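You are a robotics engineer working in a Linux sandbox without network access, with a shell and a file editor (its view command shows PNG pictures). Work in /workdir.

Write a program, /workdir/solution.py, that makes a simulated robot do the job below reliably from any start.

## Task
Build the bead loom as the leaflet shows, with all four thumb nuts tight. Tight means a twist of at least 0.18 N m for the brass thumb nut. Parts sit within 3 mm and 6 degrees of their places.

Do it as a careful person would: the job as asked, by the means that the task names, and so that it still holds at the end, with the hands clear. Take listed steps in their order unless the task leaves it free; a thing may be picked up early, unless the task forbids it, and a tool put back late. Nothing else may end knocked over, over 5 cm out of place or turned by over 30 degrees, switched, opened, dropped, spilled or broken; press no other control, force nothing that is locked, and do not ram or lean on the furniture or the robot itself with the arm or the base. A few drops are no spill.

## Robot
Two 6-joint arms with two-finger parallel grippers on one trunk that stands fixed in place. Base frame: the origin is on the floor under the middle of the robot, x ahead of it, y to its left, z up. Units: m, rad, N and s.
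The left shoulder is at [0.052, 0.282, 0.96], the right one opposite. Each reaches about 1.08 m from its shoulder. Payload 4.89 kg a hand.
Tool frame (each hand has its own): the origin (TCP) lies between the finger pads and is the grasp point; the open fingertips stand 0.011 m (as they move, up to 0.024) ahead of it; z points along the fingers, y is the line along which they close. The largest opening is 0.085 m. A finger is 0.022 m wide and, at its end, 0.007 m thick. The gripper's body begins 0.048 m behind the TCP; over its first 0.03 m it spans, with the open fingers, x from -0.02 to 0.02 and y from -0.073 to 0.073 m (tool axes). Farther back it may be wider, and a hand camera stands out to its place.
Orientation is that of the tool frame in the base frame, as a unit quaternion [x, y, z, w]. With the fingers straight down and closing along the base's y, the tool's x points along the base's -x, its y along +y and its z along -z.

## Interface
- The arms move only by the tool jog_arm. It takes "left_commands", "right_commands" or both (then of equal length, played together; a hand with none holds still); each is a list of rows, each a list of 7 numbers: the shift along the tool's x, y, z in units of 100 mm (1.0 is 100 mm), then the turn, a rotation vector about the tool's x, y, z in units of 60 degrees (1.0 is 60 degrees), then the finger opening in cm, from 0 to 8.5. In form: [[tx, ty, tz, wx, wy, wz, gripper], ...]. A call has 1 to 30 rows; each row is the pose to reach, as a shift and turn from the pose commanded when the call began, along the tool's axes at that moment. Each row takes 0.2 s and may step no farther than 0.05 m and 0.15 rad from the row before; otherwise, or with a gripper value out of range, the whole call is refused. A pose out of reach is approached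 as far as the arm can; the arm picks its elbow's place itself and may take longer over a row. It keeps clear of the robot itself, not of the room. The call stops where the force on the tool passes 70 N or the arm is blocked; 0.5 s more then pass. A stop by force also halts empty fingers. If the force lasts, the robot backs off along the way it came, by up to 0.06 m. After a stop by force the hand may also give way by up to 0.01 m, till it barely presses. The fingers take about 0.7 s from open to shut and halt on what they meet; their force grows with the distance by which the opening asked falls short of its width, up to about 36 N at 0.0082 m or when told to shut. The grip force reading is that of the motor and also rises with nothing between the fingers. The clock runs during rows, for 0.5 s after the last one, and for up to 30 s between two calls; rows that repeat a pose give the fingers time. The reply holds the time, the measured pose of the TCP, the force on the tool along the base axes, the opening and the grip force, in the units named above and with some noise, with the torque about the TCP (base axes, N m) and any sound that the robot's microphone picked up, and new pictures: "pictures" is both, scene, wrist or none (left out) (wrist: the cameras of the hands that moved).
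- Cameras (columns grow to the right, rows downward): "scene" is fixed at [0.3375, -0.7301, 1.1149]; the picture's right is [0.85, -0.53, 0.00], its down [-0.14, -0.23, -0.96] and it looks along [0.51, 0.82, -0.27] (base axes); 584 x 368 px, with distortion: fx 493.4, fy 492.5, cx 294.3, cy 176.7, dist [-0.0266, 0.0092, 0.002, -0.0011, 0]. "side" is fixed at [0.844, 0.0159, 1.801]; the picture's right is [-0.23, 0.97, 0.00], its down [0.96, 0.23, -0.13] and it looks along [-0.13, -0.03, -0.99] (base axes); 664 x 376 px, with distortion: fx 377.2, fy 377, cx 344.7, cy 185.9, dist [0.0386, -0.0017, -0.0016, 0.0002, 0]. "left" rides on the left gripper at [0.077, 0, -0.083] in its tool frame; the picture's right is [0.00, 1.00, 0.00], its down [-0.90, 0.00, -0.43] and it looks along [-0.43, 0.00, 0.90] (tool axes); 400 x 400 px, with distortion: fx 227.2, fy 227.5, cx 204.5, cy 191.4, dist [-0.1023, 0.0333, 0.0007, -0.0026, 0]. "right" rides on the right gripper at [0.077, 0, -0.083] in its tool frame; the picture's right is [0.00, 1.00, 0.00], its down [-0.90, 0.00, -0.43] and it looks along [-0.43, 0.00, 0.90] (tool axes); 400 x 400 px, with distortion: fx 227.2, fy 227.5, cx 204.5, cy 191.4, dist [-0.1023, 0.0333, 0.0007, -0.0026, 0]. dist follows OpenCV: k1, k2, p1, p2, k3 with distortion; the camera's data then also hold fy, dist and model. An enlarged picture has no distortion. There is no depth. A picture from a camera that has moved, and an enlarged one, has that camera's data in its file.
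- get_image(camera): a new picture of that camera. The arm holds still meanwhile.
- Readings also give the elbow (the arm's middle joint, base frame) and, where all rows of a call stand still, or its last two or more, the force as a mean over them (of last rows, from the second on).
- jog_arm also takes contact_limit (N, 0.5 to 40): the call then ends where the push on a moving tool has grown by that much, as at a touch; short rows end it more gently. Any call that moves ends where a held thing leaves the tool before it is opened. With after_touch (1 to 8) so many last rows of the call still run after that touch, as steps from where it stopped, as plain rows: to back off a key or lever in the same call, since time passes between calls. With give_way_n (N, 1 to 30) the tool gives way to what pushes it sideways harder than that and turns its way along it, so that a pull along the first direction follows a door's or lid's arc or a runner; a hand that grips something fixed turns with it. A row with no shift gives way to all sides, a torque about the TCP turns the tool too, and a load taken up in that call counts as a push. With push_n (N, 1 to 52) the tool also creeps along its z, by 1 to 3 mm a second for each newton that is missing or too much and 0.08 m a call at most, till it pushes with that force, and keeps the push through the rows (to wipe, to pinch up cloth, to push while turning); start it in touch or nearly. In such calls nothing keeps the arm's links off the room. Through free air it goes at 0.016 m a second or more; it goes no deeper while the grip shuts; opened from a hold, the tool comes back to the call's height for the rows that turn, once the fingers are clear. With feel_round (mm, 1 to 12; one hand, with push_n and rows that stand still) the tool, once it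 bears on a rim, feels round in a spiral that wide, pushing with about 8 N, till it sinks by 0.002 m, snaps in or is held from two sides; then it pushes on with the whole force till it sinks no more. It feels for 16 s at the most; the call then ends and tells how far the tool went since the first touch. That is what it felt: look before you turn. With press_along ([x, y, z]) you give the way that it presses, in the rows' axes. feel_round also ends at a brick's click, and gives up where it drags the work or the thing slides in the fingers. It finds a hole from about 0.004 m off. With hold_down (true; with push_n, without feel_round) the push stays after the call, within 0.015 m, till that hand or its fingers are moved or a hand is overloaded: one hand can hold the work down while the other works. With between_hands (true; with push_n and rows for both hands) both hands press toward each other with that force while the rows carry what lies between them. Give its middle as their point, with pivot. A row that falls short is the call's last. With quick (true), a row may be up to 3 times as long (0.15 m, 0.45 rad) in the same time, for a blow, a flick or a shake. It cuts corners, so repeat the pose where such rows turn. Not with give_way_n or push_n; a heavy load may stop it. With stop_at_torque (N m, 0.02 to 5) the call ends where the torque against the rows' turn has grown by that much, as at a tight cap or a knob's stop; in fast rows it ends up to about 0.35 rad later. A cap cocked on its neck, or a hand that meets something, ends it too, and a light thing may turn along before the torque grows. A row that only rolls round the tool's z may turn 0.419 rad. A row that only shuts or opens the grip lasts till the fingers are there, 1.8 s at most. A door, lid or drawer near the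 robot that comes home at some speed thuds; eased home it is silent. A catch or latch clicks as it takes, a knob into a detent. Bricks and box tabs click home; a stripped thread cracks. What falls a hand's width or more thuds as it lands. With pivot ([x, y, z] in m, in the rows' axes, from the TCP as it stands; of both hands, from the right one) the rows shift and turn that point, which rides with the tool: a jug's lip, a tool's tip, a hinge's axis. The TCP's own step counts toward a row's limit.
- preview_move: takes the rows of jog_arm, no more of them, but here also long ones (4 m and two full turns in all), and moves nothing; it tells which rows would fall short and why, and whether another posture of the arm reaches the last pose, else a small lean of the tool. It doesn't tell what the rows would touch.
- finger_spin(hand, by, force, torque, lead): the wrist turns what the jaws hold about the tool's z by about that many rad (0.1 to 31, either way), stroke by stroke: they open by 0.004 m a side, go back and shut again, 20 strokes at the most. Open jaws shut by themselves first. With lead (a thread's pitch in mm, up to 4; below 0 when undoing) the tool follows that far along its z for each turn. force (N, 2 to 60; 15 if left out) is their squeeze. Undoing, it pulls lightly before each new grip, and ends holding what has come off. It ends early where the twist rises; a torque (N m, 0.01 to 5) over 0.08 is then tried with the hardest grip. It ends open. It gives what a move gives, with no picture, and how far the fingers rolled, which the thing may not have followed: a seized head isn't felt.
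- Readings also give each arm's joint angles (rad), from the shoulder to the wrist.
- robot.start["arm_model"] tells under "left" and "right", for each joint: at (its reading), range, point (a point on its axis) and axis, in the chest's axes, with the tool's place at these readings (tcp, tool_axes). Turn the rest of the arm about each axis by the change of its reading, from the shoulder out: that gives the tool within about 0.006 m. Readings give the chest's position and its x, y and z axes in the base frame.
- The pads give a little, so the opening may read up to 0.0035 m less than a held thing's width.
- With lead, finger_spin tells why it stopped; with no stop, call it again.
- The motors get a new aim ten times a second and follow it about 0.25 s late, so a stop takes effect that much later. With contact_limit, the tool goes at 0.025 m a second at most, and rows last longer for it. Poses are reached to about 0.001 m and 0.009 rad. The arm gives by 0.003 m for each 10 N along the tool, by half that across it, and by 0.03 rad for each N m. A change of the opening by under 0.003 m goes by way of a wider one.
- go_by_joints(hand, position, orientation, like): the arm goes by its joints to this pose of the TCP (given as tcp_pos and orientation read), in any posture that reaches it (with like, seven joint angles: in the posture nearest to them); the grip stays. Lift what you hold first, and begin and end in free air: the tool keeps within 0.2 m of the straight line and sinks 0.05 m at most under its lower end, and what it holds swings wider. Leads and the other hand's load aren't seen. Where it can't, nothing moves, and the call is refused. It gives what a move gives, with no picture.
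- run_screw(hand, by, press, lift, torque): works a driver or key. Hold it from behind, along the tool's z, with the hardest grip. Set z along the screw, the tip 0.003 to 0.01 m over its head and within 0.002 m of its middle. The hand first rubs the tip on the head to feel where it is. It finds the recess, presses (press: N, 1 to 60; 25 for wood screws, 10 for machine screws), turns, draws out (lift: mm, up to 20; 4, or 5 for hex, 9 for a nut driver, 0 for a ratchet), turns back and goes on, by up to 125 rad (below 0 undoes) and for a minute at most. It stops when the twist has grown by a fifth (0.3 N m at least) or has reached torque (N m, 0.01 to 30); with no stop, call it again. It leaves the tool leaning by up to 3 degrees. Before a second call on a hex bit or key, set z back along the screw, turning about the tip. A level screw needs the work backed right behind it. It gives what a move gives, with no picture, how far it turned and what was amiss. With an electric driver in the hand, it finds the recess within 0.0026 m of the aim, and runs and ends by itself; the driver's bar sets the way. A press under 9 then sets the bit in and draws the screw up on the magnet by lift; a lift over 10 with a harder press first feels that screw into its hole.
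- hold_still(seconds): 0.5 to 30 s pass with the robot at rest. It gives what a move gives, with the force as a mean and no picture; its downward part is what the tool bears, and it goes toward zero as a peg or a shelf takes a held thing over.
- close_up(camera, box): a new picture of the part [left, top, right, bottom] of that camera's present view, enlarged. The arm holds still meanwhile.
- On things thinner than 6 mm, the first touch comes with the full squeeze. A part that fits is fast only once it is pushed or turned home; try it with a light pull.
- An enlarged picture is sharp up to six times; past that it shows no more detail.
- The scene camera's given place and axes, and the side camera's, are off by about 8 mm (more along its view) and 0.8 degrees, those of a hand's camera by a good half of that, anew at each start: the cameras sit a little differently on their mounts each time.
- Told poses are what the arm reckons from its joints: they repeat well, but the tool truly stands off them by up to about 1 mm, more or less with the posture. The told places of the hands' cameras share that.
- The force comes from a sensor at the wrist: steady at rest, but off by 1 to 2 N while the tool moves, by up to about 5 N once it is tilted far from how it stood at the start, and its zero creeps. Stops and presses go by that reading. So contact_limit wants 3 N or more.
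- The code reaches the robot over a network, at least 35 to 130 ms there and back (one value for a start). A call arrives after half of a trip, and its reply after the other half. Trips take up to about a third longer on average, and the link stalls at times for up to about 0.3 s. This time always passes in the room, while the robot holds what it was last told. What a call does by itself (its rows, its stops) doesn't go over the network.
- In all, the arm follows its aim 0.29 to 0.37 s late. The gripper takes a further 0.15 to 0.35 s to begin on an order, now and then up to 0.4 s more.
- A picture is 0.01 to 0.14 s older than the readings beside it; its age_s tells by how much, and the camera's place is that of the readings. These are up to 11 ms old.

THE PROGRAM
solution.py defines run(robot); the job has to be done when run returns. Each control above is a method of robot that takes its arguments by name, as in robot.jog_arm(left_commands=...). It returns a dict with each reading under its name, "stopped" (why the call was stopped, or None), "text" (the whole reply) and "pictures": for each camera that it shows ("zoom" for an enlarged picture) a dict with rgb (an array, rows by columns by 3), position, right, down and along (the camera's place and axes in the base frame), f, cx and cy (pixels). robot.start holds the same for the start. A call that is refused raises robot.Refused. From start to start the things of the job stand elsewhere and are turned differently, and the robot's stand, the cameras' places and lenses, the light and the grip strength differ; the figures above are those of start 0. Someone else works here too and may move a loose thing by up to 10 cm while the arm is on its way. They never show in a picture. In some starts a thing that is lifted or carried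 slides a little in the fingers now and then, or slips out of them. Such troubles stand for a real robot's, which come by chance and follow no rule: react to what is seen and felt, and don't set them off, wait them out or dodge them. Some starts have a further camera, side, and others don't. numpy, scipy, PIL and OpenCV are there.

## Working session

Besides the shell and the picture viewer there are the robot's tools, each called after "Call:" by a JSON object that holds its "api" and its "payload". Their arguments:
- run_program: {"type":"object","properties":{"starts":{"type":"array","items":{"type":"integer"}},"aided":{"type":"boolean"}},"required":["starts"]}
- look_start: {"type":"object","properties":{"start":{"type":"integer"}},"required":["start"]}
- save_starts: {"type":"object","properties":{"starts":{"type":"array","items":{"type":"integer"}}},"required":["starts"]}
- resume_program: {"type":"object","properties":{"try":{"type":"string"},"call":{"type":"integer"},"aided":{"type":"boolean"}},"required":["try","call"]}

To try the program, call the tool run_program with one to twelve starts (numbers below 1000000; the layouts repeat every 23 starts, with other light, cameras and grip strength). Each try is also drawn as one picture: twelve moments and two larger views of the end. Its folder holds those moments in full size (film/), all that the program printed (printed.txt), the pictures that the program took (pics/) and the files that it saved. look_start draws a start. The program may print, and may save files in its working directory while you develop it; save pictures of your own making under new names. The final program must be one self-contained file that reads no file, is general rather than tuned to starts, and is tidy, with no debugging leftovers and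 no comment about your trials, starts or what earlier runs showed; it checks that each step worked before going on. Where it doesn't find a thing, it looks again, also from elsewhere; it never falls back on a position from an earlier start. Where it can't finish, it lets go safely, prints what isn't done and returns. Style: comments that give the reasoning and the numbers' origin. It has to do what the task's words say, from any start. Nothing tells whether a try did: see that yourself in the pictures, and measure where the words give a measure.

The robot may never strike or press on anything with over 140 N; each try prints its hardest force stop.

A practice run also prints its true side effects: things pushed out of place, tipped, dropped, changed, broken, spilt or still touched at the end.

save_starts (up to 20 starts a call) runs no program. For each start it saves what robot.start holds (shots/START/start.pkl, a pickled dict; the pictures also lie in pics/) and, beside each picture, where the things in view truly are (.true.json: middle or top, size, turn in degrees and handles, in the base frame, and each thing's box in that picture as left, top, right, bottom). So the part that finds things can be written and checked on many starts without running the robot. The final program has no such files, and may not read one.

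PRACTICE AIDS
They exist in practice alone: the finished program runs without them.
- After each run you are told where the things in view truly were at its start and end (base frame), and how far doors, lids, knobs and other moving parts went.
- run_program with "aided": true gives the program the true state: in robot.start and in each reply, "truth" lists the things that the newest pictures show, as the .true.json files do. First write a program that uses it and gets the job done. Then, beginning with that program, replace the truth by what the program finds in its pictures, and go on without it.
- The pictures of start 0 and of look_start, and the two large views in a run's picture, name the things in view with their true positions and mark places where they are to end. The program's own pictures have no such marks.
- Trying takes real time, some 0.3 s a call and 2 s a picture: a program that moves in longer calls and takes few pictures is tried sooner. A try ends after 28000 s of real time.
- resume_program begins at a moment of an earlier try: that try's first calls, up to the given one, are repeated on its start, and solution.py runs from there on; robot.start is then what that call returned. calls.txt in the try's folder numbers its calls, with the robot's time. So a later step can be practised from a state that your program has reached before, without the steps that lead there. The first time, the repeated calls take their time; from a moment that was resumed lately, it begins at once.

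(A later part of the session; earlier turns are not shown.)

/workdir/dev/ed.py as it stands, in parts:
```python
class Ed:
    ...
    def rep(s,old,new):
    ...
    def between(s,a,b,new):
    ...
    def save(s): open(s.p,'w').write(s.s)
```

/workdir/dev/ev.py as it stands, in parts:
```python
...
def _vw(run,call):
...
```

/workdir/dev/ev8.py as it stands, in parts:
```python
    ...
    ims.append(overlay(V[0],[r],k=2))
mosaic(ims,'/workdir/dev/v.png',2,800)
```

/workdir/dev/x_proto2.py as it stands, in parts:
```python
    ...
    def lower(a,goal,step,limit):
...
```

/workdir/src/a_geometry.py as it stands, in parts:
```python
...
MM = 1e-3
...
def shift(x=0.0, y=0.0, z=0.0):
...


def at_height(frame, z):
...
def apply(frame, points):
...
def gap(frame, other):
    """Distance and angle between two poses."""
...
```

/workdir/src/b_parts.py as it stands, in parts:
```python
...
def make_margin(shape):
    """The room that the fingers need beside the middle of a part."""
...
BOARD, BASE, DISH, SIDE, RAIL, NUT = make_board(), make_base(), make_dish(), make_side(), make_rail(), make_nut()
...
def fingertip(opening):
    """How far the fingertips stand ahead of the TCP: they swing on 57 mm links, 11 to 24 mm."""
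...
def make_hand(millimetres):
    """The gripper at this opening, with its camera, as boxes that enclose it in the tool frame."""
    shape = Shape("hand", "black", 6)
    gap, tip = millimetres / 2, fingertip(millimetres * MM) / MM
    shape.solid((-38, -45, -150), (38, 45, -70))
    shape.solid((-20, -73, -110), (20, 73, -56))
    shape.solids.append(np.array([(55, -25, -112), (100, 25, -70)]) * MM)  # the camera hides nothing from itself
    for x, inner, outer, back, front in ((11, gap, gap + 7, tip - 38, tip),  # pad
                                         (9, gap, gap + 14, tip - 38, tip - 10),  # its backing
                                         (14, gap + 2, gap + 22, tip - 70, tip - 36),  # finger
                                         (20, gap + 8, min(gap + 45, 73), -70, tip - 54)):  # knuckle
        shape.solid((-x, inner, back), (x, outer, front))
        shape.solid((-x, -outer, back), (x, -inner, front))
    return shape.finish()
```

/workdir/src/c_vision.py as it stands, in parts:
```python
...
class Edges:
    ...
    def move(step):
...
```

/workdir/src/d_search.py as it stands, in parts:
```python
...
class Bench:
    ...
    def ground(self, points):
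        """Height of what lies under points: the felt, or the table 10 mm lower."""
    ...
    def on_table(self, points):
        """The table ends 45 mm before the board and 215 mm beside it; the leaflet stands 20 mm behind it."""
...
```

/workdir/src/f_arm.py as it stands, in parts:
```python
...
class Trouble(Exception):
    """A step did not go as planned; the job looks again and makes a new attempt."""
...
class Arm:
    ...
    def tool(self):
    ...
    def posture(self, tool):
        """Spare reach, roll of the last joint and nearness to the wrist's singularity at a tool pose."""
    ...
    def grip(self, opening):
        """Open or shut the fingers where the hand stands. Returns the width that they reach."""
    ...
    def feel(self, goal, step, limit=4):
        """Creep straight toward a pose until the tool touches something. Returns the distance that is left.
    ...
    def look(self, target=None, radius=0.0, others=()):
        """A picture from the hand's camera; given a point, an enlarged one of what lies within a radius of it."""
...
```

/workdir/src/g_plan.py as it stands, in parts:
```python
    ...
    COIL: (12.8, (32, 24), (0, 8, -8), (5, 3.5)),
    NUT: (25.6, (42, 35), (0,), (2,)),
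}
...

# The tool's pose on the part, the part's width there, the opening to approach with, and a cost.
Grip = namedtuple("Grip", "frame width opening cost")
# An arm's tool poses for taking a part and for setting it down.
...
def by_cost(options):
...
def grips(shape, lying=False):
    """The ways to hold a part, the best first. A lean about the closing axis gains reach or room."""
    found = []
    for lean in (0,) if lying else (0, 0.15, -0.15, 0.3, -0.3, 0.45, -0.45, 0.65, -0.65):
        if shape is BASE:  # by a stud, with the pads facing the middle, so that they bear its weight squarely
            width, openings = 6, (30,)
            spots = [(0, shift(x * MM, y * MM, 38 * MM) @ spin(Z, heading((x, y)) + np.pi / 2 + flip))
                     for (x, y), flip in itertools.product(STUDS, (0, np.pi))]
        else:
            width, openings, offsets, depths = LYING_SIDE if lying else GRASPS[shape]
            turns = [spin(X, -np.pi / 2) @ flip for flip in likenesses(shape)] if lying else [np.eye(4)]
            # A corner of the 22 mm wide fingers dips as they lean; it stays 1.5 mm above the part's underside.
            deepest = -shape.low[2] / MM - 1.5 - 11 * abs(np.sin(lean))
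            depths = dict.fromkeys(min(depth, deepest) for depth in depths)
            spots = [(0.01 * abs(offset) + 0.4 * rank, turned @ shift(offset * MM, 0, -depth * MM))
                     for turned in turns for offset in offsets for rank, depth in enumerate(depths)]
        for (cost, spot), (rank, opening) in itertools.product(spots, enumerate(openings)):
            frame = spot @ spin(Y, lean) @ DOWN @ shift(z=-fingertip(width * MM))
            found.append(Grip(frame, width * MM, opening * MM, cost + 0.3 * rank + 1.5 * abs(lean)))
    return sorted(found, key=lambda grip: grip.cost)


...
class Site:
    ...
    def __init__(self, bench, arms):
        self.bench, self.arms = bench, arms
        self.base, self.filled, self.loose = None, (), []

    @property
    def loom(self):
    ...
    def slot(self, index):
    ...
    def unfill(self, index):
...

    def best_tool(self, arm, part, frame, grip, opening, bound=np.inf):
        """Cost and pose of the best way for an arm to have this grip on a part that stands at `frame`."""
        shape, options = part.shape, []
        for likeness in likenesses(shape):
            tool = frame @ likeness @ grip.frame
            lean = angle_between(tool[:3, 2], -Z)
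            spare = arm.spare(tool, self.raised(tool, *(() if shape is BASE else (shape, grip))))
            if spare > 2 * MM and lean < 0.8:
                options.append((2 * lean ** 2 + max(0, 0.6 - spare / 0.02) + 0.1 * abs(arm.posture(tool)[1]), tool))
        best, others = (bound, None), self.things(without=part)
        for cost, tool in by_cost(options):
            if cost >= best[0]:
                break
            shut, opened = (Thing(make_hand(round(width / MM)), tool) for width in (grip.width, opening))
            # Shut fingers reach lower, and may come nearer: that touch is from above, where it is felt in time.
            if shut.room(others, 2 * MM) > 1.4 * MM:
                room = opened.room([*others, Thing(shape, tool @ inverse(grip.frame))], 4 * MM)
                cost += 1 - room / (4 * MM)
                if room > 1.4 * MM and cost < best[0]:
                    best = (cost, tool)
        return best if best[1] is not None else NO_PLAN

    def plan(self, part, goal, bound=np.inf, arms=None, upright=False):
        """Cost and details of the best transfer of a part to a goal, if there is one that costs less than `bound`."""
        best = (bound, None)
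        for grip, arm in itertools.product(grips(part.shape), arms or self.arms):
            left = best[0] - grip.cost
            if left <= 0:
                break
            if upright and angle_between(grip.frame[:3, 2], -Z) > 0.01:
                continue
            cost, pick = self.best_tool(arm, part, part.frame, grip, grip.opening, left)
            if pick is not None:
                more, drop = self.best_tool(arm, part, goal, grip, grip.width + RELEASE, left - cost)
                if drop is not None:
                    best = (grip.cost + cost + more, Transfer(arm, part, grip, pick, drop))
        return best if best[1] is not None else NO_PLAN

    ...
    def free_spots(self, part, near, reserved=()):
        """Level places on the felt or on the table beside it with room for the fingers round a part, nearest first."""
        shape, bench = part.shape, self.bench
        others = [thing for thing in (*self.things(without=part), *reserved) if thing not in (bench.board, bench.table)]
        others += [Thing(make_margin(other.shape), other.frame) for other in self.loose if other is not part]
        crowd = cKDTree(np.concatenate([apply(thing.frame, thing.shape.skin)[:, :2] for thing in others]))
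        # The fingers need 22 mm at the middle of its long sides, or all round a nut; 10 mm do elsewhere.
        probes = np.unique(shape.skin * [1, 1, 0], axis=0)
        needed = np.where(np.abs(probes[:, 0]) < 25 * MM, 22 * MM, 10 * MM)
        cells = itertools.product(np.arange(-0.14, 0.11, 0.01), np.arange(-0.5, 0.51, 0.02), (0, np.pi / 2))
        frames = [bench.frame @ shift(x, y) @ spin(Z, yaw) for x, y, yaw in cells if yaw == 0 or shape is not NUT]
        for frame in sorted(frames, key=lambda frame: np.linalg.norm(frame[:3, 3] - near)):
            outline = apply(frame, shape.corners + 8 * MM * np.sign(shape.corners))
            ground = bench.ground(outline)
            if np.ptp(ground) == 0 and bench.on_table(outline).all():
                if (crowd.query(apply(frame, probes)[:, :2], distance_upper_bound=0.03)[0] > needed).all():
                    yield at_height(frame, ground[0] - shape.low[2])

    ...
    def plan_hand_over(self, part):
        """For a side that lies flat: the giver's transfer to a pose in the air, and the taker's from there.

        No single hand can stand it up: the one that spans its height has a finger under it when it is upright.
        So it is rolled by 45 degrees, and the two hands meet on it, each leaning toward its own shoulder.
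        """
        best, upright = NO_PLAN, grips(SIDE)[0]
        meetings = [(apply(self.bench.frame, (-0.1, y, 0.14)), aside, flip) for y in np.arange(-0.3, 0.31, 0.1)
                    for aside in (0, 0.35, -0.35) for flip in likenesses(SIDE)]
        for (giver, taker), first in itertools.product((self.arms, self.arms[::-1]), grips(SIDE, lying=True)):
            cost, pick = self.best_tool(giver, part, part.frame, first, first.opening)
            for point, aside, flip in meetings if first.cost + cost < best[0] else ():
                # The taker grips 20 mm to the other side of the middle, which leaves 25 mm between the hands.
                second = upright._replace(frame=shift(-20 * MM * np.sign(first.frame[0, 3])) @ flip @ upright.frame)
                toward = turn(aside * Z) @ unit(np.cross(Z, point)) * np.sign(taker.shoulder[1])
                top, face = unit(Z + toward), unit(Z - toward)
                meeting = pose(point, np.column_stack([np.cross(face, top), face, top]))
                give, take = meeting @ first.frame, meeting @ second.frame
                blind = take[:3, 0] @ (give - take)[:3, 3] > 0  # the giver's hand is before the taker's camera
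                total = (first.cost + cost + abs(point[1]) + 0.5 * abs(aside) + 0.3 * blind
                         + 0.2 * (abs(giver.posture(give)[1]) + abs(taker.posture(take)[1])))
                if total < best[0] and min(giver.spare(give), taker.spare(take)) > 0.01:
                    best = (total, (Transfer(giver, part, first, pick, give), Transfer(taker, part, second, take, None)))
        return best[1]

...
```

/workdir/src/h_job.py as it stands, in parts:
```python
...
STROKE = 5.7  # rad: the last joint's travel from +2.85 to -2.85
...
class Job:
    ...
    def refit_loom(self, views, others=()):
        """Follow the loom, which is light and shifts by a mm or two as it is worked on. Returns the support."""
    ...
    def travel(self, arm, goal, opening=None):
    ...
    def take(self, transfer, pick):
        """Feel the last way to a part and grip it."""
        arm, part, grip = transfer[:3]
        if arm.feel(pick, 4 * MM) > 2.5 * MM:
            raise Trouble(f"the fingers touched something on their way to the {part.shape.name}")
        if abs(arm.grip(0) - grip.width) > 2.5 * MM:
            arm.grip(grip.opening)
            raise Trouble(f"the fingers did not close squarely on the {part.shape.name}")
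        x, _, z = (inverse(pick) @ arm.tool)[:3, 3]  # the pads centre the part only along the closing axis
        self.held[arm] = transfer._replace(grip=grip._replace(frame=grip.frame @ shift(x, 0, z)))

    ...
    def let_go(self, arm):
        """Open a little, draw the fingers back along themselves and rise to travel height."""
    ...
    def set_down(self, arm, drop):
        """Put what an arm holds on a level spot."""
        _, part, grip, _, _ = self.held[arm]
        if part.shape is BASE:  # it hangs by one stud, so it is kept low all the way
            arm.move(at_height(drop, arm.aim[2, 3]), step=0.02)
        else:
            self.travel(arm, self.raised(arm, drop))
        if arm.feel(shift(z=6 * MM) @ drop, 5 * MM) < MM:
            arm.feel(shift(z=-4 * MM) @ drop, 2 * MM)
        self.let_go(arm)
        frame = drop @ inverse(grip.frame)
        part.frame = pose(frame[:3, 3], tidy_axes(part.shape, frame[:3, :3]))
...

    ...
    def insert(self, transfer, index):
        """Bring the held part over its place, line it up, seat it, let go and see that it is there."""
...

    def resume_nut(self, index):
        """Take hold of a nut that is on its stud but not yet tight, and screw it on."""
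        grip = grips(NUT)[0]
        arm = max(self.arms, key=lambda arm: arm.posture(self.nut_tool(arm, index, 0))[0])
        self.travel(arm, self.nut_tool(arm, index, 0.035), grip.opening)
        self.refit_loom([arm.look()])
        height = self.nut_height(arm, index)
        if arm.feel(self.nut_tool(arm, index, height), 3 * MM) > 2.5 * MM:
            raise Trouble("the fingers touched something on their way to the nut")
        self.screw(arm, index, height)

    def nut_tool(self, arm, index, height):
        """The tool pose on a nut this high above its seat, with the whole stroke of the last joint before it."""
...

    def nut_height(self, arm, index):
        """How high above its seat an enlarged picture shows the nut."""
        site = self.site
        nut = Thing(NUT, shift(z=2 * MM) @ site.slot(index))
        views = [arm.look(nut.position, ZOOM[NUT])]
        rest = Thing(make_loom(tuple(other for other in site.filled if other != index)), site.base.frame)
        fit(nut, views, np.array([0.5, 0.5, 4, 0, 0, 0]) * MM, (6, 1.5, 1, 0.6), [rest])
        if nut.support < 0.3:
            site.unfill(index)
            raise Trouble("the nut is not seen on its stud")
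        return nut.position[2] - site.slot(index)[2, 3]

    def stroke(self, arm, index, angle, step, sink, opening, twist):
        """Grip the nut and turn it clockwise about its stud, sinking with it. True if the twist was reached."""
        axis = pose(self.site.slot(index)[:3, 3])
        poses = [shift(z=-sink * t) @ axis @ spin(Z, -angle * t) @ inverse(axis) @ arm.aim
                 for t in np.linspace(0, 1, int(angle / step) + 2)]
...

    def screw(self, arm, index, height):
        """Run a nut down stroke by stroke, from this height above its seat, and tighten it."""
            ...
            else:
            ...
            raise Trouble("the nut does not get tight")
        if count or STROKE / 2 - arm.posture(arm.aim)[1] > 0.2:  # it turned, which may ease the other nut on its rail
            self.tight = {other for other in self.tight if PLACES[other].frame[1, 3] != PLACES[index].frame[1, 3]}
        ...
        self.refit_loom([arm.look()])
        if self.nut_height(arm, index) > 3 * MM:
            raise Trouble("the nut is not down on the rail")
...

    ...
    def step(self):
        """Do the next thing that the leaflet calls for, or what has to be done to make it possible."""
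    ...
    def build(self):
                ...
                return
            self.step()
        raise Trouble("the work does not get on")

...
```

```bash
cd /workdir/dev; cat > /tmp/e8.py <<'E'
import sys; sys.path.insert(0,'/workdir/dev')
from ed import Ed
e=Ed('h_job.py')
e.between('    def resume_nut(','    def nut_tool(','''    def resume_nut(self, index):
        """Take hold of a nut that is on its stud but not yet tight, and screw it on."""
        arm = max(self.arms, key=lambda arm: arm.posture(self.nut_tool(arm, index, 0))[0])
        self.travel(arm, self.nut_tool(arm, index, 0.035))
        height = self.nut_height(arm, index)
        arm.grip(grips(NUT)[0].opening)
        if arm.feel(self.nut_tool(arm, index, height), 3 * MM) > 2.5 * MM:
            raise Trouble("the fingers touched something on their way to the nut")
        self.screw(arm, index, height)

''')
e.between('    def nut_height(','    def stroke(','''    def nut_height(self, arm, index):
        """How high above its seat a nut stands, as the shut fingertips feel it. The bare stud is 7 mm lower."""
        site = self.site
        self.refit_loom([arm.look()])
        touch = at_height(self.nut_tool(arm, index, 0), site.slot(index)[2, 3] + NUT.high[2] + fingertip(0))
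        arm.grip(0)
        arm.move(shift(z=11 * MM) @ touch)
        arm.feel(shift(z=-5 * MM) @ touch, 1.5 * MM)
        height = arm.tool[2, 3] - touch[2, 3]
        arm.move(shift(z=8 * MM) @ arm.aim)
        if height < -3.5 * MM:
            site.unfill(index)
            raise Trouble("there is no nut on the stud")
        return height

''')
e.between('''        if count or STROKE / 2''','''        if self.nut_height(arm, index) > 3''','''        self.let_go(arm)
''')
# variety after a failed attempt
e.rep('''        arm, part, grip = transfer[:3]
        if arm.feel''','''        arm, part, grip = transfer[:3]
        self.site.tried.append(grip)
        if arm.feel''')
e.rep('''            self.step()
''','''            before = len(self.site.tried)
            self.step()
            if len(self.site.tried) > before:
                self.site.tried.clear()
''')
e.save()

e=Ed('g_plan.py')
e.rep("NUT: (25.6, (42, 35), (0,), (2,)),","NUT: (25.6, (42, 35), (0,), (2, -1)),")
e.rep('''        self.base, self.filled, self.loose = None, (), []
''','''        self.base, self.filled, self.loose = None, (), []
        self.tried = []  # the grips used since the last step that went well
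''')
e.rep('''    def best_tool(self''','''    def grips(self, shape, lying=False):
        """The ways to hold a part, with those that resemble a failed one put back, so that attempts differ."""
        def doubt(grip):
            return sum(0.4 * (grip.opening == other.opening) + 0.4 * (gap(grip.frame, other.frame)[0] < 5 * MM)
                       for other in self.tried if other.width == grip.width)

        return by_cost(grip._replace(cost=grip.cost + doubt(grip)) for grip in grips(shape, lying))

    def best_tool(self''')
e.rep('Grip = namedtuple("Grip", "frame width opening cost")','Grip = namedtuple("Grip", "cost frame width opening")')
e.rep("# The tool's pose on the part, the part's width there, the opening to approach with, and a cost.","# A cost, the tool's pose on the part, the part's width there, and the opening to approach with.")
e.rep("found.append(Grip(frame, width * MM, opening * MM, cost + 0.3 * rank + 1.5 * abs(lean)))","found.append(Grip(cost + 0.3 * rank + 1.5 * abs(lean), frame, width * MM, opening * MM))")
e.rep("    return sorted(found, key=lambda grip: grip.cost)","    return by_cost(found)")
e.rep("itertools.product(grips(part.shape), arms or self.arms):","itertools.product(self.grips(part.shape), self.arms):")
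e.rep("def plan(self, part, goal, bound=np.inf, arms=None, upright=False):","def plan(self, part, goal, bound=np.inf, upright=False):")
e.rep("self.arms[::-1]), grips(SIDE, lying=True)):","self.arms[::-1]), self.grips(SIDE, lying=True)):")
e.rep('''            ground = bench.ground(outline)
            if np.ptp(ground) == 0 and bench.on_table(outline).all():
''','''            ground = bench.ground(np.vstack([outline, apply(frame, make_margin(shape).corners)]))
            if (ground[:len(outline)] == ground.max()).all() and bench.on_table(outline).all():
''')
e.save()
e=Ed('b_parts.py')
e.rep('''                                         (9, gap, gap + 14, tip - 38, tip - 10),  # its backing
''','''                                         (9, gap, gap + 11, tip - 38, tip - 3),  # its backing, which tapers
                                         (9, gap, gap + 14, tip - 38, tip - 9),
''')
e.save()
E
python3 /tmp/e8.py; grep -n "arms=" ../src/*.py; (python3 dry.py 0 1 2 4 5 6 8 10 11 12 > d1.txt 2>&1 &  python3 dry.py 3 7 9 13 14 15 16 17 18 19 > d2.txt 2>&1; wait); cat d1.txt d2.txt | sed 's/\[.*\]//' | awk '{printf "%s n%s %s | ", $1,$2,$3}'; grep -c TROUBLE d1.txt d2.txt; grep -h "^0 \|^11 \|^12 " d1.txt d2.txt; python3 - <<'E'
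from ev import *
v=_vw('017_start0',91); cv2.imwrite('/workdir/dev/v.png',v.rgb[...,::-1])
E
```

```text
0 n17 2s | 1 n16 1s | 2 n13 0s | 4 n17 1s | 5 n17 1s | 6 n16 1s | 8 n15 1s | 10 n17 1s | 11 n18 1s | 12 n18 1s | 3 n15 1s | 7 n17 2s | 9 n17 1s | 13 n18 1s | 14 n18 1s | 15 n16 1s | 16 n16 1s | 17 n16 1s | 18 n16 1s | 19 n16 1s | d1.txt:0
d2.txt:0
0 [0.81 0.02] 17 2s worst 0 R nut(-41,-73) sp125/62 PARK(-99,100) | R nut(-62,-135) sp171/217 PARK(-59,-399) | L base(64,0) sp27/65 PARK(-5,-7) | R dish(-112,-2) g0.15 sp161/55 | L side(0,245) sp158/24 | L side(0,190) sp146/93 | L roll(74,309) g0.08 sp103/12 | L roll(-60,309) sp231/110 | R coil(74,-306) sp88/85 | R coil(-60,-306) g0.08 sp230/11 | R rail(0,-240) sp147/13 | R rail(0,-190) sp133/82 | R nut(-59,-399) sp236/36 | L nut(-99,100) sp212/50 | R nut(-180,-57) sp239/106 | R nut(-175,-123) g0.40 lean0.38 sp214/217 PARK(-140,-119) | L nut(-140,-119) sp127/121
11 [0.86 0.07] 18 1s worst 0 L dish(-112,43) sp176/216 PARK(-109,420) | R nut(-60,-143) sp106/144 PARK(-39,-399) | L base(65,0) sp45/147 PARK(-75,-21) | L dish(-109,420) sp234/98 | L side(0,190) sp108/57 | L side(-32,262) sp151/127 | L roll(75,309) sp48/42 | L roll(-59,309) sp184/141 | R coil(75,-306) sp28/86 | R coil(-59,-306) lean0.25 sp161/40 | R rail(0,-240) sp85/12 | R rail(0,-190) sp68/78 | R nut(-39,-399) sp160/37 | L nut(-163,-108) sp143/82 | L nut(-172,197) g0.22 lean0.74 lean0.15 sp138/190 PARK(-140,200) | L nut(-140,200) sp251/108 | R nut(-99,-370) lean0.40 sp227/202 PARK(-99,-399) | R nut(-99,-399) sp221/49
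12 [0.86 0.02] 18 1s worst 0 L dish(-53,13) sp87/229 PARK(-120,420) | R nut(-24,-112) sp81/128 PARK(-19,-399) | L base(65,0) sp27/114 PARK(-55,-7) | L dish(-120,420) sp248/64 | L side(0,190) sp97/24 | L side(84,400) g0.85 lean0.79 sp85/213 HANDOVER u45 ok | L roll(75,309) g0.08 sp53/12 | L roll(-59,309) sp180/110 | R coil(75,-306) sp38/85 | R coil(-59,-306) g0.08 sp180/11 | R rail(0,-240) sp98/13 | R rail(0,-190) g0.25 sp60/68 | R nut(-19,-399) sp145/35 | L nut(-181,3) sp195/50 | R nut(-177,-272) lean0.28 sp214/228 PARK(-140,-279) | R nut(-140,-279) sp246/106 | L nut(-173,162) g0.22 lean0.67 lean0.15 sp176/165 PARK(-140,160) | L nut(-140,160) sp226/121Traceback (most recent call last):
  File "<stdin>", line 2, in <module>
NameError: name '_vw' is not defined
```

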